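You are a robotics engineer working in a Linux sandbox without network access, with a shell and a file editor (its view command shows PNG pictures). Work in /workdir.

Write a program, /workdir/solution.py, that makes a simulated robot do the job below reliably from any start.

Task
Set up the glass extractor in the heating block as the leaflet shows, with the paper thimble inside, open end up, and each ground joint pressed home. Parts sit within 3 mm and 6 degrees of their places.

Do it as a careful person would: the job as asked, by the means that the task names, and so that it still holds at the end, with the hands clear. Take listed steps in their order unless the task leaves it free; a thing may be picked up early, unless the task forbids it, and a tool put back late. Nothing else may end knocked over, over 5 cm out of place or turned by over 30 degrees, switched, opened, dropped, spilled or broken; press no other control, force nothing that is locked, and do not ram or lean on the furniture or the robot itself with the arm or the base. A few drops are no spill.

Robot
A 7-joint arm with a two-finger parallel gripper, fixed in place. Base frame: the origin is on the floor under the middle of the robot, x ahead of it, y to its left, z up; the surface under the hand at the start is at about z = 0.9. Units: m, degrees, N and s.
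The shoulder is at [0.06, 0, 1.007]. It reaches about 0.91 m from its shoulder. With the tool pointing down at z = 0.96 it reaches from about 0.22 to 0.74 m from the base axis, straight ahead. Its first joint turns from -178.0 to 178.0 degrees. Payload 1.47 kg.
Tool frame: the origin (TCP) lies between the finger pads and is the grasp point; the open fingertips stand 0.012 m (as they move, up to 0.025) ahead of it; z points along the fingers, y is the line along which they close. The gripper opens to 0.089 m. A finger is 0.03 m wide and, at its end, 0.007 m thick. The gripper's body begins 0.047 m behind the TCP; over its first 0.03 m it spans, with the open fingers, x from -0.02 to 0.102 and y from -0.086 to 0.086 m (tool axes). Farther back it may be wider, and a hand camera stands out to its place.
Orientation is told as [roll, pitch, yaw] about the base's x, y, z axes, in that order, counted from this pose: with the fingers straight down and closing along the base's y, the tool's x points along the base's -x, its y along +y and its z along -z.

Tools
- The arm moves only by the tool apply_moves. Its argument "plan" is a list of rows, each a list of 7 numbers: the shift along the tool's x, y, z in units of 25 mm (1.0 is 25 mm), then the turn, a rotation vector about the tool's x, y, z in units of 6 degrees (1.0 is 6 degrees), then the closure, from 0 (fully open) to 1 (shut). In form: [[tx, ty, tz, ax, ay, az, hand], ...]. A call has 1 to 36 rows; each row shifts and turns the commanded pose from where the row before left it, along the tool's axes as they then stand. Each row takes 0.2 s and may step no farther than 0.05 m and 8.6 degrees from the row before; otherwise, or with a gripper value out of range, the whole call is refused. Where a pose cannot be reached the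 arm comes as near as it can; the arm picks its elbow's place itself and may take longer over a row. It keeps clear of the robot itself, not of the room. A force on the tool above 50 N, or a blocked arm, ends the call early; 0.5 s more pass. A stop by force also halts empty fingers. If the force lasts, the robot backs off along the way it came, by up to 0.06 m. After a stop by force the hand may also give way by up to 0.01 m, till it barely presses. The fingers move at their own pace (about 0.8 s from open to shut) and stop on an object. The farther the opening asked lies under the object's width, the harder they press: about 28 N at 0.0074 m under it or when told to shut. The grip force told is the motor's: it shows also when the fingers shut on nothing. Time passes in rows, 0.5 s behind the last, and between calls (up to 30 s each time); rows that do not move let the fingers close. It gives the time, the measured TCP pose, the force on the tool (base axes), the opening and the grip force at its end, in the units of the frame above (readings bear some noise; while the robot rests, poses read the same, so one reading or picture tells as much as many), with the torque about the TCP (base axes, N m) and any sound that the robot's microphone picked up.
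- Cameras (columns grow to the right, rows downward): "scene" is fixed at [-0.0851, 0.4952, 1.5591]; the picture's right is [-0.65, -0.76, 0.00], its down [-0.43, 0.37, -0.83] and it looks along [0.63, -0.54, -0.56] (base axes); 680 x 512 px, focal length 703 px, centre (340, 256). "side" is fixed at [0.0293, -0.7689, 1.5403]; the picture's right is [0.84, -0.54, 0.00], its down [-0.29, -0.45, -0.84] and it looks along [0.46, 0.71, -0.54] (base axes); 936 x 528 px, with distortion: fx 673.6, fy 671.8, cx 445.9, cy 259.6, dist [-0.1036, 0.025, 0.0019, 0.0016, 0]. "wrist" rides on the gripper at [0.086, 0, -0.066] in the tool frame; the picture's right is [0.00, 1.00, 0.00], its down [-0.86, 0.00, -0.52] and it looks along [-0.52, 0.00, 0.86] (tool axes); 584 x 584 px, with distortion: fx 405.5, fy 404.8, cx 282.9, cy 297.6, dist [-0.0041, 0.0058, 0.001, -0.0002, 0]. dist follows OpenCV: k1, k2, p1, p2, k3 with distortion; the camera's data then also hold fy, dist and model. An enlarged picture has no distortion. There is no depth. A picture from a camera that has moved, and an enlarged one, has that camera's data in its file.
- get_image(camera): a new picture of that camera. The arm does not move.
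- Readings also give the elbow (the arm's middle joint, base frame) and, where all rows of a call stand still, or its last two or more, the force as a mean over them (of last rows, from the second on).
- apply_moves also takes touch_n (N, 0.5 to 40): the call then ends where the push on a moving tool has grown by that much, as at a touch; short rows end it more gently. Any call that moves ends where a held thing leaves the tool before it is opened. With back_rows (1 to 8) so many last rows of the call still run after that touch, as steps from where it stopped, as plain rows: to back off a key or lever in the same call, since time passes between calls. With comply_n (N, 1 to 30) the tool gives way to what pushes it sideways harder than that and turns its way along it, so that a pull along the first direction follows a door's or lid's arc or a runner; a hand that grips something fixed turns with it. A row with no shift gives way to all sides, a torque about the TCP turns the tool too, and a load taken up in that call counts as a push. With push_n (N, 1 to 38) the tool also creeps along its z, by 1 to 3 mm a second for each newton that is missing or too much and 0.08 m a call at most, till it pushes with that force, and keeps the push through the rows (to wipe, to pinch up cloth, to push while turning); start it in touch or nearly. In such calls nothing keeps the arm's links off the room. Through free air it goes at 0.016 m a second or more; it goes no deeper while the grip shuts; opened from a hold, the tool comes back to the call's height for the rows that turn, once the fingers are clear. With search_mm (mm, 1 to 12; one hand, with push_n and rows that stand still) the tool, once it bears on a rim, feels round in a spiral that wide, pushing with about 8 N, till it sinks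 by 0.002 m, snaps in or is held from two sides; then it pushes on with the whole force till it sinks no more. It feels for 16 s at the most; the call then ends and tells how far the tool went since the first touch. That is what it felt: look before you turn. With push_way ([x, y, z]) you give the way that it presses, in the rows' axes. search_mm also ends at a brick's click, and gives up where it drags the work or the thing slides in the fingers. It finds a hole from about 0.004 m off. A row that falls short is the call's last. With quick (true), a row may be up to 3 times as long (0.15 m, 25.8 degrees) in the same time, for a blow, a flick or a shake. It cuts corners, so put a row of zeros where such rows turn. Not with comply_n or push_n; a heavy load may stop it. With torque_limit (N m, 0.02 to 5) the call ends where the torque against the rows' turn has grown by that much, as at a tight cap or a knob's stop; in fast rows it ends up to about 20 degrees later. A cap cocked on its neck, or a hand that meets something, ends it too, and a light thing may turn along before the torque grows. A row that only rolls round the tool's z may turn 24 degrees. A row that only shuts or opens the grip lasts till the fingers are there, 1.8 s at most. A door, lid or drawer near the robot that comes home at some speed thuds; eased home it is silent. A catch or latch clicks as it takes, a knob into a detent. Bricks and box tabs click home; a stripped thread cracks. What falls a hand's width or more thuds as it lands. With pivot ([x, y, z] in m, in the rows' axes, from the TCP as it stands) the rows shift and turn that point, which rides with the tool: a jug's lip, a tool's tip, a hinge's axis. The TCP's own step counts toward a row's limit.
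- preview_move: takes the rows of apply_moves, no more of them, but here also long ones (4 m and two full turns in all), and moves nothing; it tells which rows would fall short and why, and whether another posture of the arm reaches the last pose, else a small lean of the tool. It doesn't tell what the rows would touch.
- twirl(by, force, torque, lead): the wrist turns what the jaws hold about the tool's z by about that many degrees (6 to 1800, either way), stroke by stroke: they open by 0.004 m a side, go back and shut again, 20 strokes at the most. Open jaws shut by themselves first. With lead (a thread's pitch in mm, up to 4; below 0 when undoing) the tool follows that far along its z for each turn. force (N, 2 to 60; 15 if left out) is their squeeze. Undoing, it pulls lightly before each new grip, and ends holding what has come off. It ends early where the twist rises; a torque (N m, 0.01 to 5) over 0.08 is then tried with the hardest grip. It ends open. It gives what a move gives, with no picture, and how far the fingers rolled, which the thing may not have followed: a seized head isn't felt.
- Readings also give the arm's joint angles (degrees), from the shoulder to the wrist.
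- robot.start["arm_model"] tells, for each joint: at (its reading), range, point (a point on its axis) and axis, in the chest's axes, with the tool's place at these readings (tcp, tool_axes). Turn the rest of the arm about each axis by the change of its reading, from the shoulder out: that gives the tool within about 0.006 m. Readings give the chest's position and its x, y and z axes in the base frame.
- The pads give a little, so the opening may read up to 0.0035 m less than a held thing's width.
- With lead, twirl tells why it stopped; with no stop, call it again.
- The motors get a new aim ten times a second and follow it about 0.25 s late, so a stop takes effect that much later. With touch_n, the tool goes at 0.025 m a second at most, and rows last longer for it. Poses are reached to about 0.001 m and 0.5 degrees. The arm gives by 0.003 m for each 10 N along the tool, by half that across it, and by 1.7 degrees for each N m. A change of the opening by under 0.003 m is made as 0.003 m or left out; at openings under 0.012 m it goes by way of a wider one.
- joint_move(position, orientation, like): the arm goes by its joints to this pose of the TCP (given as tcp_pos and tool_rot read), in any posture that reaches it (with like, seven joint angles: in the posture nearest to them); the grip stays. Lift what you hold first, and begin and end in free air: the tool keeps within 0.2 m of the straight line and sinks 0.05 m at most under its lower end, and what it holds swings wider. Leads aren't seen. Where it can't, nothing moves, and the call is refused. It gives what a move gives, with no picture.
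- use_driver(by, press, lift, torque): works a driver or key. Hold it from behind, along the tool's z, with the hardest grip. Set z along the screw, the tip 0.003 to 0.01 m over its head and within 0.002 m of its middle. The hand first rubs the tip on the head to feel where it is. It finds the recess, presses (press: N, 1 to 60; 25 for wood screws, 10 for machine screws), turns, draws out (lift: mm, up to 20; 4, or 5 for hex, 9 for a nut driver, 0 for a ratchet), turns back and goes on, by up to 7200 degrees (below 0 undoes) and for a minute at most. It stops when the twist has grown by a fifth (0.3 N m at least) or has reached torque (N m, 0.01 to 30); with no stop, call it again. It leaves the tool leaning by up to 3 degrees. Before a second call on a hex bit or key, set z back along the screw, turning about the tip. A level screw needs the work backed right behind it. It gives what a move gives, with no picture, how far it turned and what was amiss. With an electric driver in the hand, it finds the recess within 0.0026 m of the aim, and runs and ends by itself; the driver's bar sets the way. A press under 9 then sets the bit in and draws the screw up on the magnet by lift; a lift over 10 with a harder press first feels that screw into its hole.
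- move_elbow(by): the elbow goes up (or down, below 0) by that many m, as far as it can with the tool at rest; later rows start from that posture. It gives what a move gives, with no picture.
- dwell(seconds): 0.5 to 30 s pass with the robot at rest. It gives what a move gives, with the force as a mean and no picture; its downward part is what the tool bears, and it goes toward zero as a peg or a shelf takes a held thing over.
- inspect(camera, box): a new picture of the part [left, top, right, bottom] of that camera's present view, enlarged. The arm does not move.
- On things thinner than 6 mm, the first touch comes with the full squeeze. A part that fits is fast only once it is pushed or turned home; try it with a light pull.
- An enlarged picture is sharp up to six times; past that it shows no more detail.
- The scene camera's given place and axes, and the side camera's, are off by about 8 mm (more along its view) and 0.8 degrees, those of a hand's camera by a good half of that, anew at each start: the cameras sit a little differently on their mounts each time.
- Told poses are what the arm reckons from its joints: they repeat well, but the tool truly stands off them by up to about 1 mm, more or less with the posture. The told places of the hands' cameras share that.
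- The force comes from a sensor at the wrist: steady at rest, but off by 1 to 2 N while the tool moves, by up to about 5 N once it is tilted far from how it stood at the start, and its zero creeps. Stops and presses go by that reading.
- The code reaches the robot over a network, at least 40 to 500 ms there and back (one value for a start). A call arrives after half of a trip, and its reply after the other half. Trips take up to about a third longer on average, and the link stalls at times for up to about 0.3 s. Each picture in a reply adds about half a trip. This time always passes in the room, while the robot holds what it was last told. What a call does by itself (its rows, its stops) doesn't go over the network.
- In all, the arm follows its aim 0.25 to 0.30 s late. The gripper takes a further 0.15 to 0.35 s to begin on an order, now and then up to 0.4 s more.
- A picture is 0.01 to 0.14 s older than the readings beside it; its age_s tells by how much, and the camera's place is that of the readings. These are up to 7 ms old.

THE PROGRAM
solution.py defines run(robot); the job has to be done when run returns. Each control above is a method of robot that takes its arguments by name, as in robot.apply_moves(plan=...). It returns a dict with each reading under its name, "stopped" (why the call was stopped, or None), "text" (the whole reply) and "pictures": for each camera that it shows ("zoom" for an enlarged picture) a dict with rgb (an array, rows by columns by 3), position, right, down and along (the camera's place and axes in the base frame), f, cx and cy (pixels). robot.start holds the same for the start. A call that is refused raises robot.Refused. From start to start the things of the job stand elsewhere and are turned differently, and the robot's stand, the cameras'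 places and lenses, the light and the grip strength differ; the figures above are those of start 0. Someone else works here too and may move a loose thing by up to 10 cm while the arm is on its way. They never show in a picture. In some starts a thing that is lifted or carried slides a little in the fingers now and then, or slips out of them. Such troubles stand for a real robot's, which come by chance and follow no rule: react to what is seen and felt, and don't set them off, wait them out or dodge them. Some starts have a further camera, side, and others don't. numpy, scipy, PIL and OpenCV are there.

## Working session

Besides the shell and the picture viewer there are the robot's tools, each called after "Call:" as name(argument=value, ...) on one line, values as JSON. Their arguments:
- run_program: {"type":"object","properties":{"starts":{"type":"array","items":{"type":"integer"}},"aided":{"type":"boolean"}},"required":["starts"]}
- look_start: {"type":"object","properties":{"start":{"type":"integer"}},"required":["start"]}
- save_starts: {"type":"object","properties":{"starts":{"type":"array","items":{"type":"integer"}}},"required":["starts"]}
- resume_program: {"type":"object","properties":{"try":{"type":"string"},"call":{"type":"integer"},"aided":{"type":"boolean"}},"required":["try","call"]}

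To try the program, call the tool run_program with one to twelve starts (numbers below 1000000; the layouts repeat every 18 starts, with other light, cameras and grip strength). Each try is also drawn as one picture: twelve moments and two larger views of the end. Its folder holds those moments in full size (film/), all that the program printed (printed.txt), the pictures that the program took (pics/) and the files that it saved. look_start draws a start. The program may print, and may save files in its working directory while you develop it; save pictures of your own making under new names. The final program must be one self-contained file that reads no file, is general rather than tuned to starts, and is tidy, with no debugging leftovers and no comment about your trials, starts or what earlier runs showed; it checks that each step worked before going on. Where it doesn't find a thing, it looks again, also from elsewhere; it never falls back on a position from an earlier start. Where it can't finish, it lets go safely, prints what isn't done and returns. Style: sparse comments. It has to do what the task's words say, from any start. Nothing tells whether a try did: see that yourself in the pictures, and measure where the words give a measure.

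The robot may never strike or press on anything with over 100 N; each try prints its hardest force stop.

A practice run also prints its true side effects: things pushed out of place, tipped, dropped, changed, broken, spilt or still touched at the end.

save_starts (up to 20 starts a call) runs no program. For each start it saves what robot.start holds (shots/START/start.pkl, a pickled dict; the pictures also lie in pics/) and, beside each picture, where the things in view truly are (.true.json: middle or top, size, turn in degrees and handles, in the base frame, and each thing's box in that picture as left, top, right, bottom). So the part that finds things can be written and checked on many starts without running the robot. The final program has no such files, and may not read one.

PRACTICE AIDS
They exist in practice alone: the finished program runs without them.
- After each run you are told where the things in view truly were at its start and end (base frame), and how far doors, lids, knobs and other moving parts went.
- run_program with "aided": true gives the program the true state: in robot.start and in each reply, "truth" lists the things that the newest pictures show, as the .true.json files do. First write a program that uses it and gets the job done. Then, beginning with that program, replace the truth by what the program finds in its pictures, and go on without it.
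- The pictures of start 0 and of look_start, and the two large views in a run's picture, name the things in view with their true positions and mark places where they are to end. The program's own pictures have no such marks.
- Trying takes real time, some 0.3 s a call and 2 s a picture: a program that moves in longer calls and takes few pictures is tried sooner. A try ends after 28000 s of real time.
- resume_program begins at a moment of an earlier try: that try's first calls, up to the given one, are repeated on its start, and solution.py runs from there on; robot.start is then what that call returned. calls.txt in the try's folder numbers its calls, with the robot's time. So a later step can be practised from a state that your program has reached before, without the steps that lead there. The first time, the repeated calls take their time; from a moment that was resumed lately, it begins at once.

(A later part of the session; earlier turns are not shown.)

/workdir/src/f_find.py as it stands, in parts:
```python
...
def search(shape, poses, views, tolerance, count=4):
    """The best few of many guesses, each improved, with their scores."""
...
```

View /workdir/tmp/a.png

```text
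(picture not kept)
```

```bash
cd /workdir && cat src/c_vision.py src/f_find.py
```

```text
class View:
    """A picture with its camera; doubt is how far (m) the camera may truly be from where it is thought."""

    def __init__(self, picture, mount_error=np.eye(4), table_colour=None, hidden=(), doubt=0.0004):
        self.rgb = picture['rgb']
        self.told = frame(picture['position'], picture['along'], picture['right'])
        self.camera = self.told @ mount_error
        self.f, self.centre, self.doubt = picture['f'], np.array([picture['cx'], picture['cy']]) - 0.5, doubt
        self.size = np.array(self.rgb.shape[1::-1])
        self.packed = cv2.GaussianBlur(self.rgb.astype(np.uint16) * 256, (0, 0), 0.8)
        self.noise = max(float(np.median(np.abs(self.gradients()[0][::2, ::2]))) * 1.5, 0.25)
        self.table_colour = np.median(self.logarithm()[::2, ::2], (0, 1)) if table_colour is None else table_colour
        self.hidden = list(hidden)
        self.cover_only([])

    def logarithm(self):
        return np.log(self.packed / np.float32(256) + 3)

    def gradients(self):
        return [cv2.Sobel(self.packed, cv2.CV_32F, *way, scale=1 / 2048) for way in ((1, 0), (0, 1))]

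    def sample(self, pixels):
        return cv2.remap(self.packed, pixels.astype(np.float32), None, cv2.INTER_LINEAR,
                         borderMode=cv2.BORDER_REPLICATE) / np.float32(256)

    def project(self, points):
        p = local(self.camera, points)
        return self.f * p[..., :2] / np.maximum(p[..., 2:], 0.02) + self.centre

    def aim_at(self, level):
        return self.camera[:3, 3] + self.camera[:3, 2] * (level - self.camera[2, 3]) / self.camera[2, 2]

    def scale(self, point):
        return self.f / max(local(self.camera, point)[2], 0.05)

    def shows(self, points):
        u, v = np.round(self.project(points)).astype(int).T
        inside = (u >= 0) & (v >= 0) & (u < self.size[0]) & (v < self.size[1])
        return inside & (self.covered[np.clip(v, 0, self.size[1] - 1), np.clip(u, 0, self.size[0] - 1)] == 0)

    def cover_only(self, outlines):
        """Leaves the robot and what each of these sets of points spans out of account."""
        self.covered, self.cache = np.zeros(self.rgb.shape[:2], np.uint8), {}
        for points in self.hidden + outlines:
            points = points[local(self.camera, points)[:, 2] > 0.02]
            if len(points) > 2:
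                hull = cv2.convexHull(np.clip(self.project(points), -9999, 9999).astype(np.int32))
                cv2.fillConvexPoly(self.covered, hull, 1)
                cv2.polylines(self.covered, [hull], True, 1, 7)

    def colour(self, name):
        r, g, b = np.moveaxis(self.logarithm() - np.float32(self.table_colour), -1, 0)
        red, blue = r - g, b - g
        tests = {'wood': (red - 0.1, -blue - 0.15, 0.7 - red),
                 'red': ((red - 0.45) / 2,),
                 'blue': ((blue - red - 0.5) / 3, (b + 1.3) / 3),
                 'teal': ((-red - 0.06) * 1.5, blue + 0.25, 0.7 - g),
                 'green': (-red - 0.07, (-blue - 0.1) / 2),
                 'white': (blue - 0.05,),
                 'dark': ((np.median(r[::4, ::4]) - r - 0.9) / 3,)}
        return np.clip(np.min(tests[name], 0) / 0.1, 0, 1)

    def sharp_edges(self):
        """Directions of sharp edges as doubled angles, of a length up to 1; soft shadows give none."""
        if 'sharp' not in self.cache:
            gx, gy = (g - cv2.GaussianBlur(g, (0, 0), 2) for g in self.gradients())
            xx, yy, xy = (cv2.GaussianBlur((a * b).mean(2), (0, 0), 1.2) for a, b in ((gx, gx), (gy, gy), (gx, gy)))
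            power = xx + yy
            usual = np.median(power if self.covered.all() else power[self.covered == 0]) + 0.02
            nearby = cv2.dilate(power, np.ones((7, 7)))
            way = np.dstack([xx - yy, 2 * xy]) / (power + 4 * usual + 0.2 * nearby)[..., None]
            self.cache['sharp'] = np.rint(120 * way * (self.covered == 0)[..., None]).astype(np.int8)
        return self.cache['sharp'] * PERCENT

    def forget(self, earlier, level):
        """Drops the edges that earlier pictures show at the same places on the table."""
        square = self.aim_at(level) + 0.03 * heading(circle(4))
        self.sharp_edges()
        for view in earlier:
            warp = cv2.getPerspectiveTransform(*(np.float32(each.project(square)) for each in (view, self)))
            old = cv2.dilate(np.uint8(np.abs(view.sharp_edges()).max(2) > 0.4), np.ones((5, 5)))
            self.cache['sharp'][cv2.warpPerspective(old, warp, self.size.tolist()) > 0] = 0

    def field(self, kind, blur):
        """Edge directions, glints or a colour, spread over so many pixels: in per cent, with a border of zeros."""
        blur = 1.4 ** round(np.log(max(blur, 0.7)) / np.log(1.4))
        if self.cache.get(kind, [None])[0] != blur:
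            if kind in ('edges', 'glints'):
                way = self.sharp_edges()
                size = np.hypot(way[..., :1], way[..., 1:])
            if kind == 'edges':
                spread = cv2.GaussianBlur(np.dstack([way * size, size ** 2]), (0, 0), blur)
                out = spread[..., :2] / (spread[..., 2:] + 0.12)
            elif kind == 'glints':
                out = np.clip(cv2.GaussianBlur(size, (0, 0), 4 + blur) * 4 - 0.6, 0, 1)
            else:
                out = np.minimum(cv2.GaussianBlur(self.colour(kind) * (self.covered == 0), (0, 0), blur + 1) * 1.5, 1)
            out = np.rint(100 * np.dstack([out, self.covered == 0])).astype(np.int8)
            self.cache[kind] = blur, np.pad(out, ((1, 1), (1, 1), (0, 0)))
        return self.cache[kind][1]

    def pick(self, field, p):
        depth = np.maximum(p[..., 2], 0.02)
        u, v = (np.clip(p[..., k] / depth * self.f + (self.centre[k] + 1.5), 0, self.size[k] + 1).astype(np.int32)
                for k in (0, 1))
        return field.reshape(-1, field.shape[2]).take(v * field.shape[1] + u, 0) * PERCENT

    def evidence(self, shape, poses, blur, every=1):
        """How well the picture bears out each pose (about -0.2 to 0.8), and the share of the thing in sight."""
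        seen_from = (np.linalg.inv(self.camera) @ poses).astype(np.float32)
        eye = -np.einsum('nji,nj->ni', seen_from[:, :3, :3], seen_from[:, :3, 3])
        points, tangents, weight = shape.outline(eye, every)
        p, t = placed(seen_from, points), tangents @ seen_from[:, :3, :3].transpose(0, 2, 1)
        du, dv = (t[..., k] * p[..., 2] - t[..., 2] * p[..., k] for k in (0, 1))
        found = self.pick(self.field('edges', blur), p)
        match = ((dv * dv - du * du) * found[..., 0] - 2 * du * dv * found[..., 1]) / (du * du + dv * dv + 1e-14)
        score = (weight * (match - 0.2) * found[..., 2]).sum(1) / (shape.usual_weight / every)
        weight = np.maximum(weight, 0)
        for colour, spots, share, either in shape.spots:
            tint = self.pick(self.field(colour, blur), placed(seen_from, spots.astype(np.float32)))
            tint = tint.reshape(len(poses), -1, either, 2).max(2)
            score += share * ((tint[..., 0] - 0.3 * (share > 0)) * tint[..., 1]).mean(1)
        return score, (weight * found[..., 2]).sum(1) / (weight.sum(1) + 1e-9)

    def best_evidence(self, shape, T):
        """The evidence for a pose, granted that the camera may be off by a little."""
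        shifts = np.c_[(*grid(*[np.linspace(-MM, MM, 9)] * 2),)] @ self.camera[:3, :2].T
        return self.evidence(shape, shifted(T, shifts), 0.5 * MM * self.scale(middle(shape, T)))[0].max()

    def offsets(self, shape, T, width):
        """Outline points, the way in which each can be measured, how far off the edge lies there, and how surely."""
        points, tangents, weight = (a[0] for a in shape.outline(local(T, self.camera[None, :3, 3])))
        points, tangents = placed(T, points), tangents @ T[:3, :3].T
        keep = (weight > 0) & self.shows(points)
        if keep.sum() < 4:
            return np.zeros((0, 3)), np.zeros((0, 3)), np.zeros(0), np.zeros(0)
        points, tangents, weight = points[keep], tangents[keep], weight[keep]
        scale = self.scale(points.mean(0))
        at = self.project(points)
        along = unit(self.project(points + 1e-4 * tangents) - at)
        across = along[:, ::-1] * [-1, 1]
        sigma = max(width * scale, 1.0)
        steps = np.linspace(-2.5, 2.5, 2 * int(2.5 * sigma + 3) + 1) * sigma
        strip = np.linspace(-1, 1, 5) * np.clip(0.0015 * scale, 2, 7)
        where = at[:, None, None] + steps[:, None, None] * across[:, None, None] + strip[:, None] * along[:, None, None]
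        where = where.reshape(len(at), -1, 2)
        slopes = [(self.sample(where + d[:, None]) - self.sample(where - d[:, None])) / 2 for d in (across, along)]
        over, beside = ((slope.reshape(len(at), len(steps), 5, 3).mean(2) ** 2).mean(2) for slope in slopes)
        power = np.maximum(over - 3 * beside, 0)
        strength = power / (power + 3 * self.noise ** 2 + 0.25 * power.max(1, keepdims=True))
        pull = strength ** 2 * np.exp(-0.5 * (steps / sigma) ** 2)
        total = pull.sum(1) * (steps[1] - steps[0])
        offset = pull @ steps / (pull.sum(1) + 1e-9)
        gradient = np.stack([((self.project(points + 1e-4 * e) - at) * across).sum(1) for e in np.eye(3)], 1) / 1e-4
        return points, gradient / scale, offset / scale, weight * total / (total + 0.25)


class Camera:
    def __init__(self, robot, name):
        self.robot, self.name = robot, name
        self.lens = View(robot.start['pictures'][name])
        self.barrel = robot.start['pictures'][name].get('dist', [0])[0]
        self.error, self.table_colour = np.eye(4), None

    def picture(self, at, half, hidden):
        """The part of the camera's view round a pixel, enlarged."""
        half = np.clip(half, self.lens.size / 12, self.lens.size / 2)
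        at = np.clip(at, half, self.lens.size - half)
        time.sleep(0.15)
        box = [int(side) for side in (*(at - half), *(at + half))]
        zoom = self.robot.inspect(camera=self.name, box=box)['pictures']['zoom']
        return View(zoom, self.error, self.table_colour, hidden, 0.0006 if self.name == 'wrist' else 0.001)

    def picture_of(self, centre, span, hidden):
        self.lens.camera = self.lens.told @ self.error
        off = self.lens.project(centre) - self.lens.centre
        at = self.lens.centre + off * (1 + self.barrel * min(off @ off / self.lens.f ** 2, 1))
        return self.picture(at, span * self.lens.scale(centre) * self.lens.size / self.lens.size.min(), hidden)


def support(shape, poses, views, tolerance, every=1):
    """Mean evidence over the views that show the thing."""
    score, seen = np.zeros((2, len(poses)))
    centres = middle(shape, poses)
    for view in views:
        slack = 0.5 * shape.span * view.scale(centres.mean(0))
        inside = np.flatnonzero((np.abs(view.project(centres) - view.size / 2) < view.size / 2 + slack).all(1))
        for batch in np.array_split(inside, len(inside) // 600 + 1) if len(inside) else ():
            evidence, share = view.evidence(shape, poses[batch], tolerance * view.scale(centres[inside].mean(0)), every)
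            score[batch] += evidence
            seen[batch] += share
    return score / np.maximum(seen, 0.85) ** 0.8 * min(len(views), 2) ** -0.2


def middle(shape, T):
    return placed(T, shape.middle)[..., 0, :]


def best_apart(shape, poses, scores, count, apart):
    marks = np.c_[middle(shape, poses), 0.03 * poses[:, :3, 2], 0.015 * poses[:, :3, 0] * (not isinstance(shape, Part))]
    order, chosen = np.argsort(-scores)[:count * 60], []
    while len(order) and len(chosen) < count:
        chosen.append(order[0])
        order = order[np.linalg.norm(marks[order] - marks[order[0]], axis=1) > apart]
    return poses[chosen], scores[chosen]


def climb(shape, poses, views, tolerances, tries=60, ways=None):
    """Random hill climbing from each pose."""
    ways = [liberty(shape, T) if ways is None else ways for T in poses]
    for tolerance in tolerances:
        twists = np.array([RANDOM.normal(size=(tries, len(w))) @ w for w in ways]) * tolerance / MM
        twists *= np.r_[0, RANDOM.uniform(0.2, 1.2, tries - 1)][:, None]
        trials = twisted(np.repeat(poses, tries, 0), twists.reshape(-1, 6), np.repeat(middle(shape, poses), tries, 0))
        scores = support(shape, trials, views, tolerance).reshape(-1, tries)
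        poses = trials.reshape(-1, tries, 4, 4)[np.arange(len(poses)), scores.argmax(1)]
    return poses, scores.max(1)


Fit = namedtuple('Fit', 'poses scores views mount')


def fit(things, views, widths=(2, 1.4, 1, 0.7, 0.5, 0.5), mount=None, height_doubt=0.0):
    """Least squares on the edges of (shape, pose, freedom) triples.

    With mount, the camera's mounting error is fitted too, and with height_doubt a common height of the things.
    """
    ends = np.cumsum([0] + [len(ways) for _, _, ways in things])
    common = ends[-1] + 3 * len(views)
    x = np.zeros(common + 7)
    mount_doubt = np.array([0.007] * 3 + [0.012] * 3)
    cameras, views = [view.camera for view in views], [copy.copy(view) for view in views]

    def poses():
        return [shifted(twisted(T, x[a:b] @ ways, middle(shape, T)), UP * x[-1] * height_doubt)
                for (shape, T, ways), a, b in zip(things, ends, ends[1:])]

    def correction():
        return twisted(np.eye(4), x[common:-1] * mount_doubt, 0)

    for width in np.repeat(widths, 2) * MM:
        normal, right = np.eye(len(x)), -x
        for k, view in enumerate(views):
            own = slice(ends[-1] + 3 * k, ends[-1] + 3 * k + 3)
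            view.camera = shifted(cameras[k] @ correction(), x[own] * view.doubt)
            for (shape, _, ways), T, a, b in zip(things, poses(), ends, ends[1:]):
                points, way, offset, weight = view.offsets(shape, T, width)
                rows = np.zeros((len(points), len(x)))
                rows[:, a:b] = np.c_[way, np.cross(points - middle(shape, T), way)] @ ways.T
                rows[:, own] = -way * view.doubt
                if mount is not None:
                    seen = way @ view.camera[:3, :3]
                    rows[:, common:-1] = -np.c_[seen, np.cross(local(view.camera, points), seen)] * mount_doubt
                    rows[:, -1] = way[:, 2] * height_doubt
                weight = weight / (1 + (offset / width) ** 2) / (width + 0.0003) ** 2
                normal, right = normal + rows.T @ (rows * weight[:, None]), right + rows.T @ (weight * offset)
        x = x + np.linalg.solve(normal, right)
    scores = [support(shape, T[None], views, 0.5 * MM)[0] for (shape, _, _), T in zip(things, poses())]
    return Fit(poses(), scores, views, None if mount is None else mount @ correction())


Sighting = namedtuple('Sighting', 'sureness pose views')
SURE_SCORES = {BLOCK: 0.3, HOLDER: 0.5, FLASK: 0.22, BODY: 0.39, THIMBLE: 0.33, CONDENSER: 0.48, TUBE: 0.27,
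               FLASK.fallen: 0.34, THIMBLE.fallen: 0.35, TUBE.fallen: 0.5}
# Guesses per square metre, and how far (mm) one may be off to be still of use.
SEARCHES = {BLOCK: (2e4, 6), HOLDER: (1e5, 7), LEAFLET: (1e5, 8), BODY: (5e5, 3), CONDENSER: (2e5, 4),
< truncated lines 267-282 >
... return freedom([1.5 * MM * axis, MM * across, 0.25 * MM * UP], [0.025 * np.cross(axis, across), 0.008 * across])


def standing(spots):
    return frame(spots, UP, heading(RANDOM.uniform(0, 2 * np.pi, len(spots))))


def lying(part, spots, pitch=0.0):
    """Poses with random turns whose middle is one radius above each spot."""
    turn, roll = RANDOM.uniform(0, 2 * np.pi, (2, len(spots)))
    axis = heading(turn) * np.cos(pitch + 0 * turn)[:, None] + np.outer(np.sin(pitch + 0 * turn), UP)
    side = Rotation.from_rotvec(axis * roll[:, None]).apply(heading(turn + np.pi / 2))
    return frame(spots + UP * (part.radius - MM) - axis * part.length / 2, axis, side)


def rolled(poses, count):
    return (poses[:, None] @ frame(0.0, UP, heading(circle(count)))).reshape(-1, 4, 4)


def search(shape, poses, views, tolerance, count=4):
    """The best few of many guesses, each improved, with their scores."""
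    poses, _ = best_apart(shape, poses, support(shape, poses, views, tolerance, 3), 40 * count, 2 * tolerance)
    poses, scores = climb(shape, poses, views, tolerance * np.array([0.9, 0.6]), 30)
    poses, _ = best_apart(shape, poses, scores, 4 * count, 2 * tolerance)
    if isinstance(shape, Part):
        ends = twisted(poses, np.c_[0 * poses[:, :3, 3], np.pi * poses[:, :3, 0]], middle(shape, poses))
        poses = climb(shape, np.vstack([poses, ends[ends[:, 2, 2] > -0.9]]), views, tolerance * np.array([0.9, 0.6]))[0]
    poses, scores = climb(shape, poses, views, tolerance * np.array([0.6, 0.45, 0.35, 0.3]))
    return best_apart(shape, poses, scores, count, 2 * tolerance)


def best_roll(part, T, views, level):
    """The pose turned about its axis so that the part's rods are where the pictures show them."""
    poses = rolled(T[None], 720)
    scores = support(part.pointer if upright(T) else part.arms, poses, views, 0.5 * MM)
    scores = sum(np.roll(scores, k) for k in range(-2, 3)) / 5
    scores -= 60 * np.maximum(level - 0.003 - placed(poses, part.skin)[..., 2].min(1), 0)
    return poses[scores.argmax()], scores.max()


def label_turn(T, views):
    """The block's turn as told by the dark label on its wall, and how plainly that label is seen."""
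    out = heading(circle(720))
    wall = T[:3, 3] + BLOCK.radius * out + np.arange(14.5, 41)[:, None, None] * MM * UP
    dark, seen = np.zeros((2, len(out)))
    for view in views:
        grey = np.log(view.sample(view.project(wall)).mean(2) + 3)
        contrast = np.minimum(grey[:3].mean(0), grey[-3:].mean(0)) - np.percentile(grey[6:21], 20, axis=0)
        facing = (unit(view.camera[:3, 3] - wall[13]) * out).sum(1)
        weight = np.maximum(facing - 0.12, 0) * view.shows(wall[0]) * view.shows(wall[-1])
        dark, seen = dark + weight * (np.clip(contrast / 0.5, 0, 1) - 0.5), seen + weight
    window = (np.arange(len(out))[:, None] + np.arange(-48, 49)) % len(out)
    match = (dark / (seen + 0.02))[window].mean(1)
    best = match.argmax()
    return azimuth(out[best]) + np.pi / 2, 2 * match[best]


class Finder(Worker):
    """Finds the things and keeps their poses up to date."""

    def __init__(self, robot):
        super().__init__(robot)
        self.backdrop = []

    def spots(self, centres, reach, density):
        low, high = np.min(centres, 0) - reach, np.max(centres, 0) + reach
        spots = RANDOM.uniform(low, high, (int(density * np.prod((high - low)[:2])), 3))
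        spots[:, 2] = self.bench.level
        return spots[np.abs(np.hypot(spots[:, 0], spots[:, 1]) - 0.58) < 0.32]

    def seat(self, part):
        base, height, _ = SEATS[part]
        return shifted(frame(self.bench.poses[base][:3, 3], UP, self.bench.poses[BLOCK][:3, 0]), UP * height)

    def hole(self, part):
        return self.bench.poses[HOLDER] @ frame(HOLES[part])

    def resting(self, part, poses):
        """Those poses in which the part sinks into nothing and is borne on both sides of its middle."""
        gaps = self.bench.gaps(placed(poses, part.spine[:, :3]), PARTS) - part.spine[:, 3]
        lower, upper, least = gaps[:, :6].min(1), gaps[:, 5:].min(1), gaps.min(1)
        borne = (np.maximum(lower, upper) < 0.008) | (poses[:, 2, 2] == 0) & (least < 0.003)
        return poses[np.where(upright(poses), upper > -0.006, (least > -0.008) & borne)]

    def guesses(self, shape, spots, anyhow):
        """Poses in which a thing may rest at these spots: its usual ones, or all."""
        if shape is LEAFLET:
            return frame(spots, UP, heading(azimuth(spots) - np.pi / 2 + RANDOM.uniform(-0.8, 0.8, len(spots))))
        if shape not in PARTS:
            return standing(spots)
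        poses = [lying(shape, spots) if shape.rods else standing(spots)]
        if anyhow:
            gaps = self.bench.gaps(spots + UP * 0.04, PARTS)
            near = np.repeat(spots[gaps < 0.035], 4, 0)
            leaning = lying(shape, near, RANDOM.uniform(-1.1, 1.1, len(near)))
            raised = np.abs(leaning[:, 2, 2]) * (shape.length / 2 - 0.4 * shape.radius)
            leaning[:, 2, 3] += raised - RANDOM.uniform(0, 0.01, len(near))
            on_top = lying(shape, spots[gaps < 0.01] + UP * 2 * HOLDER.HALF[2])
            poses += [leaning, on_top, standing(spots[::8]) if shape.rods else lying(shape, spots)]
        poses = [self.resting(shape, kind) for kind in poses]
        places = [self.hole(shape)] if shape in HOLES else []
        places += [self.seat(shape)] if SEATS[shape][0] in self.bench.poses else []
        for T in places:
            if np.linalg.norm((spots - T[:3, 3])[:, :2], axis=1).min() < 0.02:
                poses.append(standing(T[:3, 3] + RANDOM.normal(size=(200, 3)) * [0.002, 0.002, 0]))
        return np.vstack(poses)

    def candidates(self, shape, views, anyhow=False):
        model = shape.fallen if anyhow else shape
        density, tolerance = SEARCHES.get(model, (1e5, 3))
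        bare = [shape] + [BLOCK, HOLDER] * (anyhow or shape is TUBE) + [BODY] * (not anyhow)
        for view in views:
            view.cover_only([placed(T, other.skin) for other, T in self.bench.poses.items() if other not in bare])
            view.forget(self.backdrop if shape in PARTS else [], self.bench.level)
        spots = self.spots([view.camera[:3, 3] for view in views], 0.3, density)
        batches = (self.guesses(shape, batch, anyhow) for batch in np.array_split(spots, len(spots) // 20000 + 1))
        poses = np.vstack([batch[np.argsort(-support(model, batch, views, tolerance * MM, 3))[:1500]]
                           for batch in batches])
        poses, scores = search(model, poses, views, tolerance * MM, 6)
        if shape is HOLDER:
            poses, scores = climb(shape, rolled(poses, 2), views, np.array([4, 3, 2]) * MM)
        return best_apart(shape, poses, scores, 4, 0.065 if shape.rods else 0.02)

    def nearby(self, shape, T, views):
        """The few poses near T that these pictures show best, each with the model that holds for it."""
        if shape not in PARTS:
            return [(shape, climb(shape, T[None], views, np.array([6, 4, 3, 2]) * MM)[0][0])]
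        near = climb(shape, np.tile(T, (30, 1, 1)), views, [3 * MM], 2)[0]
        spots = self.spots([middle(shape, T)], 0.025, 5e6 if shape.rods and not upright(T) else 2e6)
        poses = np.vstack([near, self.guesses(shape, spots, not shape.rods or abs(T[2, 2]) > 0.1)])
        kinds = {shape: poses} if shape.rods else {shape: poses[upright(poses)], shape.fallen: poses[~upright(poses)]}
        return [(model, pose) for model, poses in kinds.items() if len(poses)
                for pose in search(model, poses, views, 3 * MM)[0]]

    def gauge(self, shape, T, views):
        """The pose near T that these close pictures show best, and how surely."""
        results = []
        for model, pose in self.nearby(shape, T, views):
            # Glints lead to the body, but any glass has them, so they are no proof of it.
            thing = model.colourless() if shape is BODY else model, pose, 3 * liberty(shape, pose)
            (pose,), (score,), aligned, _ = fit([thing], views, (1.4, 1, 0.7, 0.5, 0.5))
            pose, rods = best_roll(shape, pose, aligned, self.bench.level) if shape.rods else (pose, 0)
            results.append((pose, (score + 0.4 * rods) / SURE_SCORES[model]))
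        return max(results, key=lambda result: result[1])

    def examine(self, shape, T):
        """Looks closely for a thing near T; a sureness of 1 leaves no doubt that it is there."""
        for _ in range(3):
            if shape is THIMBLE and T[2, 3] > self.bench.level + 0.08:
                dips = [90]
            else:
                dips = [52, 52, 52, 88] if upright(T) and shape.rods else [52, 52] if shape is TUBE else [65, 65]
            self.bench.poses[shape] = T
            views = self.close_ups(shape, T, dips)
            del self.bench.poses[shape]
            if len(views) < min(len(dips), 2):
                break
            guess, (T, sureness) = T, self.gauge(shape, T, views)
            self.note('confirm', shape, T, sureness)
            if np.linalg.norm(middle(shape, T) - middle(shape, guess)) < 0.02:
                return Sighting(sureness, T, views)
            if sureness < 0.6:
                break
        return Sighting(0.0, T, [])

    def hunt(self, shape, views):
        found = [self.candidates(shape, views, anyhow) for anyhow in ([False, True] if shape in PARTS else [False])]
        poses, scores = best_apart(shape, *(np.concatenate(each) for each in zip(*found)), 6, 0.02)
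        self.note('candidate', shape, poses[0], scores[0], scores * 10)
        return poses[scores > 0.1]

    def leads(self, shape):
        """Where a thing may be: first where it was last seen or put, then all over the bench."""
        yield from [T for other, T in self.bench.ghosts if other is shape]
        for sweep in range(3):
            yield from self.hunt(shape, self.overview(sweep))

    def locate(self, shape):
        self.set_opening(OPEN)
        if shape in self.bench.poses:
            self.bench.ghosts.insert(0, (shape, self.bench.poses.pop(shape)))
        best = Sighting(0.0, None, [])
        for T in self.leads(shape):
            best = max(best, self.examine(shape, T), key=lambda sighting: sighting.sureness)
            if best.sureness >= 1:
                break
        if best.sureness < 0.7:
            raise Trouble(f'the {shape.name} is nowhere to be seen')
        self.bench.poses[shape] = best.pose
        self.bench.ghosts = [ghost for ghost in self.bench.ghosts if ghost[0] is not shape]
        if shape is BLOCK:
            self.read_label(best.views)

    def calibrate(self, shapes, views, widths):
        things = [(shape, self.bench.poses[shape], 10 * liberty(shape, self.bench.poses[shape])) for shape in shapes]
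        found = fit(things, views, widths, self.wrist.error, 0.002)
        self.wrist.error, self.bench.level = found.mount, found.poses[0][2, 3]
        self.bench.poses.update(zip(shapes, found.poses))
        for view in views:
            view.camera = view.told @ found.mount

    def align(self, camera):
        """Finds how a fixed camera truly stands, from the large things, and tells whether that worked."""
        things = [(shape, self.bench.poses[shape], np.zeros((0, 6))) for shape in (BLOCK, HOLDER, LEAFLET)]
        spots = self.spots([middle(shape, T) for shape, T, _ in things], 0.1, 1e4)
        u, v = camera.lens.project(spots[camera.lens.shows(spots)]).astype(int).T
        camera.table_colour = np.median(camera.lens.logarithm()[v, u], 0)
        views = [self.picture_from(camera, middle(shape, T), 0.8 * shape.span + 0.04) for shape, T, _ in things]
        shifts = np.c_[(*grid(*[np.arange(-42, 43, 2) * MM] * 2),)] @ camera.lens.told[:3, :2].T
        scores = sum(support(shape, shifted(T, shifts), [view], 3 * MM) for (shape, T, _), view in zip(things, views))
        for view in views:
            view.camera, view.doubt = shifted(view.camera, -shifts[scores.argmax()]), 0.0
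        rough = np.linalg.inv(views[0].told) @ views[0].camera
        _, scores, _, camera.error = fit(things, views, (5, 4, 3, 2, 1.4, 1, 0.7, 0.7), rough)
        self.note('align', BLOCK, self.bench.poses[BLOCK], camera.name, *scores, camera.error[:3, 3] * 1000, np.degrees(turn_between(np.eye(4), camera.error)))
        return np.median(scores) > 0.3

    def read_label(self, views):
        T = self.bench.poses[BLOCK]
        for dip in (35, 45, None):
            turn, plain = label_turn(T, views)
            if plain > 0.6:
                self.bench.poses[BLOCK] = frame(T[:3, 3], UP, heading(turn))
                return
            if dip:
                views = views + self.close_ups(BLOCK, T, [dip] * 4)
        raise Trouble('the label on the block cannot be read')

    def first_look(self):
        """Finds everything roughly, and how the hand camera sits on its mount; gives the overview."""
        self.bench.poses, self.bench.ghosts = {}, []
        for sweep in range(3):
            views = self.overview(sweep)
            self.wrist.table_colour = np.median([view.table_colour for view in views], 0)
            for view in views:
                view.table_colour = self.wrist.table_colour
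            for shape in (BLOCK, HOLDER, LEAFLET):
                poses, scores = self.candidates(shape, views)
                self.note('survey', shape, poses[0], scores[0])
                if scores[0] > 0.25:
                    self.bench.poses[shape] = poses[0]
            if len(self.bench.poses) == 3:
                break
        else:
            raise Trouble('the block, the holder or the leaflet is nowhere to be seen')
        for view in views:
            view.cover_only([])
        self.calibrate([BLOCK, HOLDER, LEAFLET], views, (6, 4, 3, 2, 1.4, 1))
        self.bench.poses[TUBE] = self.hole(TUBE)
        for part in (CONDENSER, FLASK, THIMBLE, BODY):
            poses, scores = self.candidates(part, views)
            self.note('survey', part, poses[0], scores[0])
            self.bench.poses[part] = poses[0]
        for view in views:
            view.cover_only([])
        close = self.close_ups(BLOCK, self.bench.poses[BLOCK], [52] * 4)
        self.calibrate([BLOCK, HOLDER], views + close, (3, 2, 1.4, 1, 0.7, 0.5, 0.5))
        self.read_label(close)
        self.note('calibrated', BLOCK, self.bench.poses[BLOCK], 0)
        return views

    def survey(self):
        views = self.first_look()
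        for shape in (HOLDER, BODY, CONDENSER, THIMBLE, TUBE):
            self.locate(shape)
        for view in views:
            view.cover_only([placed(T, shape.skin) for shape, T in self.bench.poses.items() if shape is not LEAFLET])
        self.backdrop = views
        self.park()
        cameras = [Camera(self.robot, name) for name in self.robot.start['pictures'] if name != 'wrist']
        self.fixed = [camera for camera in cameras if self.align(camera)]
```

Call:
save_starts(starts=[200,201,202,203,204,205,206,207,208,209,210,211,212,213,214,215,216,217,218,219])

```text
shots/200: start.pkl, pics/000_scene.true.json, pics/000_wrist.true.json, pics/000_side.true.json
shots/201: start.pkl, pics/000_scene.true.json, pics/000_wrist.true.json, pics/000_side.true.json
shots/202: start.pkl, pics/000_scene.true.json, pics/000_wrist.true.json, pics/000_side.true.json
shots/203: start.pkl, pics/000_scene.true.json, pics/000_wrist.true.json, pics/000_side.true.json
start 204: the simulator could not run this start; take another
shots/205: start.pkl, pics/000_scene.true.json, pics/000_wrist.true.json, pics/000_side.true.json
shots/206: start.pkl, pics/000_scene.true.json, pics/000_wrist.true.json, pics/000_side.true.json
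shots/207: start.pkl, pics/000_scene.true.json, pics/000_wrist.true.json, pics/000_side.true.json
shots/208: start.pkl, pics/000_scene.true.json, pics/000_wrist.true.json, pics/000_side.true.json
shots/209: start.pkl, pics/000_scene.true.json, pics/000_wrist.true.json, pics/000_side.true.json
shots/210: start.pkl, pics/000_scene.true.json, pics/000_wrist.true.json, pics/000_side.true.json
shots/211: start.pkl, pics/000_scene.true.json, pics/000_wrist.true.json, pics/000_side.true.json
shots/212: start.pkl, pics/000_scene.true.json, pics/000_wrist.true.json, pics/000_side.true.json
shots/213: start.pkl, pics/000_scene.true.json, pics/000_wrist.true.json, pics/000_side.true.json
shots/214: start.pkl, pics/000_scene.true.json, pics/000_wrist.true.json, pics/000_side.true.json
shots/215: start.pkl, pics/000_scene.true.json, pics/000_wrist.true.json, pics/000_side.true.json
shots/216: start.pkl, pics/000_scene.true.json, pics/000_wrist.true.json, pics/000_side.true.json
shots/217: start.pkl, pics/000_scene.true.json, pics/000_wrist.true.json, pics/000_side.true.json
shots/218: start.pkl, pics/000_scene.true.json, pics/000_wrist.true.json, pics/000_side.true.json
shots/219: start.pkl, pics/000_scene.true.json, pics/000_wrist.true.json, pics/000_side.true.json
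```

```bash
cd /workdir && ls shots | wc -l && df -h . | tail -1
```

```text
37
/dev/vda        252G   16G   66G  19% /
```

Call:
save_starts(starts=[220,221,222,223,224,225,226,227,228,229,230,231,232,233,234,235,236,237,238,239])

```text
shots/220: start.pkl, pics/000_scene.true.json, pics/000_wrist.true.json, pics/000_side.true.json
shots/221: start.pkl, pics/000_scene.true.json, pics/000_wrist.true.json, pics/000_side.true.json
shots/222: start.pkl, pics/000_scene.true.json, pics/000_wrist.true.json, pics/000_side.true.json
shots/223: start.pkl, pics/000_scene.true.json, pics/000_wrist.true.json, pics/000_side.true.json
shots/224: start.pkl, pics/000_scene.true.json, pics/000_wrist.true.json, pics/000_side.true.json
shots/225: start.pkl, pics/000_scene.true.json, pics/000_wrist.true.json, pics/000_side.true.json
shots/226: start.pkl, pics/000_scene.true.json, pics/000_wrist.true.json, pics/000_side.true.json
shots/227: start.pkl, pics/000_scene.true.json, pics/000_wrist.true.json, pics/000_side.true.json
shots/228: start.pkl, pics/000_scene.true.json, pics/000_wrist.true.json, pics/000_side.true.json
shots/229: start.pkl, pics/000_scene.true.json, pics/000_wrist.true.json, pics/000_side.true.json
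shots/230: start.pkl, pics/000_scene.true.json, pics/000_wrist.true.json, pics/000_side.true.json
shots/231: start.pkl, pics/000_scene.true.json, pics/000_wrist.true.json, pics/000_side.true.json
shots/232: start.pkl, pics/000_scene.true.json, pics/000_wrist.true.json, pics/000_side.true.json
shots/233: start.pkl, pics/000_scene.true.json, pics/000_wrist.true.json, pics/000_side.true.json
shots/234: start.pkl, pics/000_scene.true.json, pics/000_wrist.true.json, pics/000_side.true.json
shots/235: start.pkl, pics/000_scene.true.json, pics/000_wrist.true.json, pics/000_side.true.json
shots/236: start.pkl, pics/000_scene.true.json, pics/000_wrist.true.json, pics/000_side.true.json
shots/237: start.pkl, pics/000_scene.true.json, pics/000_wrist.true.json, pics/000_side.true.json
shots/238: start.pkl, pics/000_scene.true.json, pics/000_wrist.true.json, pics/000_side.true.json
shots/239: start.pkl, pics/000_scene.true.json, pics/000_wrist.true.json, pics/000_side.true.json
```

Call:
save_starts(starts=[240,241,242,243,244,245,246,247,248,249,250,251,252,253,254,255,256,257,258,259])

```text
shots/240: start.pkl, pics/000_scene.true.json, pics/000_wrist.true.json, pics/000_side.true.json
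shots/241: start.pkl, pics/000_scene.true.json, pics/000_wrist.true.json, pics/000_side.true.json
shots/242: start.pkl, pics/000_scene.true.json, pics/000_wrist.true.json, pics/000_side.true.json
shots/243: start.pkl, pics/000_scene.true.json, pics/000_wrist.true.json, pics/000_side.true.json
shots/244: start.pkl, pics/000_scene.true.json, pics/000_wrist.true.json, pics/000_side.true.json
shots/245: start.pkl, pics/000_scene.true.json, pics/000_wrist.true.json, pics/000_side.true.json
shots/246: start.pkl, pics/000_scene.true.json, pics/000_wrist.true.json, pics/000_side.true.json
shots/247: start.pkl, pics/000_scene.true.json, pics/000_wrist.true.json, pics/000_side.true.json
shots/248: start.pkl, pics/000_scene.true.json, pics/000_wrist.true.json, pics/000_side.true.json
shots/249: start.pkl, pics/000_scene.true.json, pics/000_wrist.true.json, pics/000_side.true.json
shots/250: start.pkl, pics/000_scene.true.json, pics/000_wrist.true.json, pics/000_side.true.json
shots/251: start.pkl, pics/000_scene.true.json, pics/000_wrist.true.json, pics/000_side.true.json
shots/252: start.pkl, pics/000_scene.true.json, pics/000_wrist.true.json, pics/000_side.true.json
shots/253: start.pkl, pics/000_scene.true.json, pics/000_wrist.true.json, pics/000_side.true.json
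shots/254: start.pkl, pics/000_scene.true.json, pics/000_wrist.true.json, pics/000_side.true.json
shots/255: start.pkl, pics/000_scene.true.json, pics/000_wrist.true.json, pics/000_side.true.json
shots/256: start.pkl, pics/000_scene.true.json, pics/000_wrist.true.json, pics/000_side.true.json
shots/257: start.pkl, pics/000_scene.true.json, pics/000_wrist.true.json, pics/000_side.true.json
shots/258: start.pkl, pics/000_scene.true.json, pics/000_wrist.true.json, pics/000_side.true.json
shots/259: start.pkl, pics/000_scene.true.json, pics/000_wrist.true.json, pics/000_side.true.json
```

Call:
save_starts(starts=[260,261,262,263,264,265,266,267,268,269,270,271,272,273,274,275,276,277,278,279])

```text
shots/260: start.pkl, pics/000_scene.true.json, pics/000_wrist.true.json, pics/000_side.true.json
shots/261: start.pkl, pics/000_scene.true.json, pics/000_wrist.true.json, pics/000_side.true.json
shots/262: start.pkl, pics/000_scene.true.json, pics/000_wrist.true.json, pics/000_side.true.json
shots/263: start.pkl, pics/000_scene.true.json, pics/000_wrist.true.json, pics/000_side.true.json
shots/264: start.pkl, pics/000_scene.true.json, pics/000_wrist.true.json, pics/000_side.true.json
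shots/265: start.pkl, pics/000_scene.true.json, pics/000_wrist.true.json, pics/000_side.true.json
shots/266: start.pkl, pics/000_scene.true.json, pics/000_wrist.true.json, pics/000_side.true.json
shots/267: start.pkl, pics/000_scene.true.json, pics/000_wrist.true.json, pics/000_side.true.json
shots/268: start.pkl, pics/000_scene.true.json, pics/000_wrist.true.json, pics/000_side.true.json
shots/269: start.pkl, pics/000_scene.true.json, pics/000_wrist.true.json, pics/000_side.true.json
shots/270: start.pkl, pics/000_scene.true.json, pics/000_wrist.true.json, pics/000_side.true.json
shots/271: start.pkl, pics/000_scene.true.json, pics/000_wrist.true.json, pics/000_side.true.json
shots/272: start.pkl, pics/000_scene.true.json, pics/000_wrist.true.json, pics/000_side.true.json
shots/273: start.pkl, pics/000_scene.true.json, pics/000_wrist.true.json, pics/000_side.true.json
shots/274: start.pkl, pics/000_scene.true.json, pics/000_wrist.true.json, pics/000_side.true.json
shots/275: start.pkl, pics/000_scene.true.json, pics/000_wrist.true.json, pics/000_side.true.json
start 276: the simulator could not run this start; take another
shots/277: start.pkl, pics/000_scene.true.json, pics/000_wrist.true.json, pics/000_side.true.json
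shots/278: start.pkl, pics/000_scene.true.json, pics/000_wrist.true.json, pics/000_side.true.json
shots/279: start.pkl, pics/000_scene.true.json, pics/000_wrist.true.json, pics/000_side.true.json
```

Call:
save_starts(starts=[280,281,282,283,284,285,286,287,288,289,290,291,292,293,294,295,296,297,298,299])

```text
shots/280: start.pkl, pics/000_scene.true.json, pics/000_wrist.true.json, pics/000_side.true.json
shots/281: start.pkl, pics/000_scene.true.json, pics/000_wrist.true.json, pics/000_side.true.json
shots/282: start.pkl, pics/000_scene.true.json, pics/000_wrist.true.json, pics/000_side.true.json
shots/283: start.pkl, pics/000_scene.true.json, pics/000_wrist.true.json, pics/000_side.true.json
shots/284: start.pkl, pics/000_scene.true.json, pics/000_wrist.true.json, pics/000_side.true.json
shots/285: start.pkl, pics/000_scene.true.json, pics/000_wrist.true.json, pics/000_side.true.json
shots/286: start.pkl, pics/000_scene.true.json, pics/000_wrist.true.json, pics/000_side.true.json
shots/287: start.pkl, pics/000_scene.true.json, pics/000_wrist.true.json, pics/000_side.true.json
shots/288: start.pkl, pics/000_scene.true.json, pics/000_wrist.true.json, pics/000_side.true.json
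shots/289: start.pkl, pics/000_scene.true.json, pics/000_wrist.true.json, pics/000_side.true.json
shots/290: start.pkl, pics/000_scene.true.json, pics/000_wrist.true.json, pics/000_side.true.json
shots/291: start.pkl, pics/000_scene.true.json, pics/000_wrist.true.json, pics/000_side.true.json
shots/292: start.pkl, pics/000_scene.true.json, pics/000_wrist.true.json, pics/000_side.true.json
shots/293: start.pkl, pics/000_scene.true.json, pics/000_wrist.true.json, pics/000_side.true.json
shots/294: start.pkl, pics/000_scene.true.json, pics/000_wrist.true.json, pics/000_side.true.json
shots/295: start.pkl, pics/000_scene.true.json, pics/000_wrist.true.json, pics/000_side.true.json
shots/296: start.pkl, pics/000_scene.true.json, pics/000_wrist.true.json, pics/000_side.true.json
shots/297: start.pkl, pics/000_scene.true.json, pics/000_wrist.true.json, pics/000_side.true.json
shots/298: start.pkl, pics/000_scene.true.json, pics/000_wrist.true.json, pics/000_side.true.json
shots/299: start.pkl, pics/000_scene.true.json, pics/000_wrist.true.json, pics/000_side.true.json
```

```bash
cd /workdir && cat > tmp/expo.py <<'E'
import glob,re,numpy as np
from PIL import Image
seen={}
for f in glob.glob('runs/*_start*/pics/000_wrist.png')+glob.glob('shots/*/pics/000_wrist.png'):
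    n=int(re.search(r'(?:start|shots/)(\d+)',f).group(1))
    if 'runs/' in f and n in seen: continue
    seen[n]=f
rows=[]
for n,f in seen.items():
    r=[n]
    for cam in ('wrist','scene','side'):
        try:
            a=np.asarray(Image.open(f.replace('wrist',cam)).convert('RGB'))
            r+= [(a.max(2)>=250).mean(), np.median(a.mean(2))]
        except Exception: r+=[np.nan,np.nan]
    rows.append(r)
rows=np.array(rows); print(len(rows))
np.set_printoptions(precision=2,suppress=True,linewidth=150)
for k,name in ((1,'wrist sat'),(3,'scene sat'),(5,'side sat')):
    print(name); print(rows[np.argsort(-np.nan_to_num(rows[:,k]))[:6]])
print('dark wrist'); print(rows[np.argsort(rows[:,2])[:6]])
print(np.nanpercentile(rows[:,2],[0,5,25,50,75,95,100]))
E
python3 tmp/expo.py
```

```text
206
wrist sat
[[ 93.     0.87 254.33   0.    99.     0.01  58.  ]
 [205.     0.33 116.67   0.01 131.67   0.    85.33]
 [255.     0.23 167.     0.25 129.67   0.   131.33]
 [271.     0.22 159.33   0.   112.67   0.    97.67]
 [ 33.     0.21 140.33   0.05  96.33   0.    94.33]
 [234.     0.2  183.     0.   108.33   0.01 150.67]]
scene sat
[[213.     0.    78.67   0.28 136.67   0.11 109.  ]
 [ 31.     0.04 146.33   0.26 151.67   0.12 129.67]
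 [255.     0.23 167.     0.25 129.67   0.   131.33]
 [250.     0.15 117.67   0.23 165.     0.07 131.33]
 [217.     0.    80.     0.23 163.67   0.    70.67]
 [298.     0.01 119.67   0.18 141.67   0.   126.  ]]
side sat
[[226.     0.02 156.33   0.03 122.33   0.2  150.67]
 [266.     0.   113.67   0.   107.67   0.19  78.33]
 [257.     0.   115.67   0.02 119.33   0.15 123.67]
 [267.     0.18  57.     0.01  92.33   0.14 140.  ]
 [ 31.     0.04 146.33   0.26 151.67   0.12 129.67]
 [ 32.     0.07 135.33   0.06 149.33   0.12  72.67]]
dark wrist
[[   247.        0.       38.67      0.      109.67      0.03    111.33]
 [   235.        0.       45.33      0.01    104.        0.      117.  ]
 [    75.        0.       45.67      0.01    136.33      0.       40.33]
 [   287.        0.       50.33      0.08    151.        0.05    151.33]
 [777777.        0.       52.33      0.02    100.        0.01    131.67]
 [   211.        0.       54.67      0.      115.67      0.06    103.67]]
[ 38.67  59.83  83.5  106.67 126.67 158.33 254.33]
```

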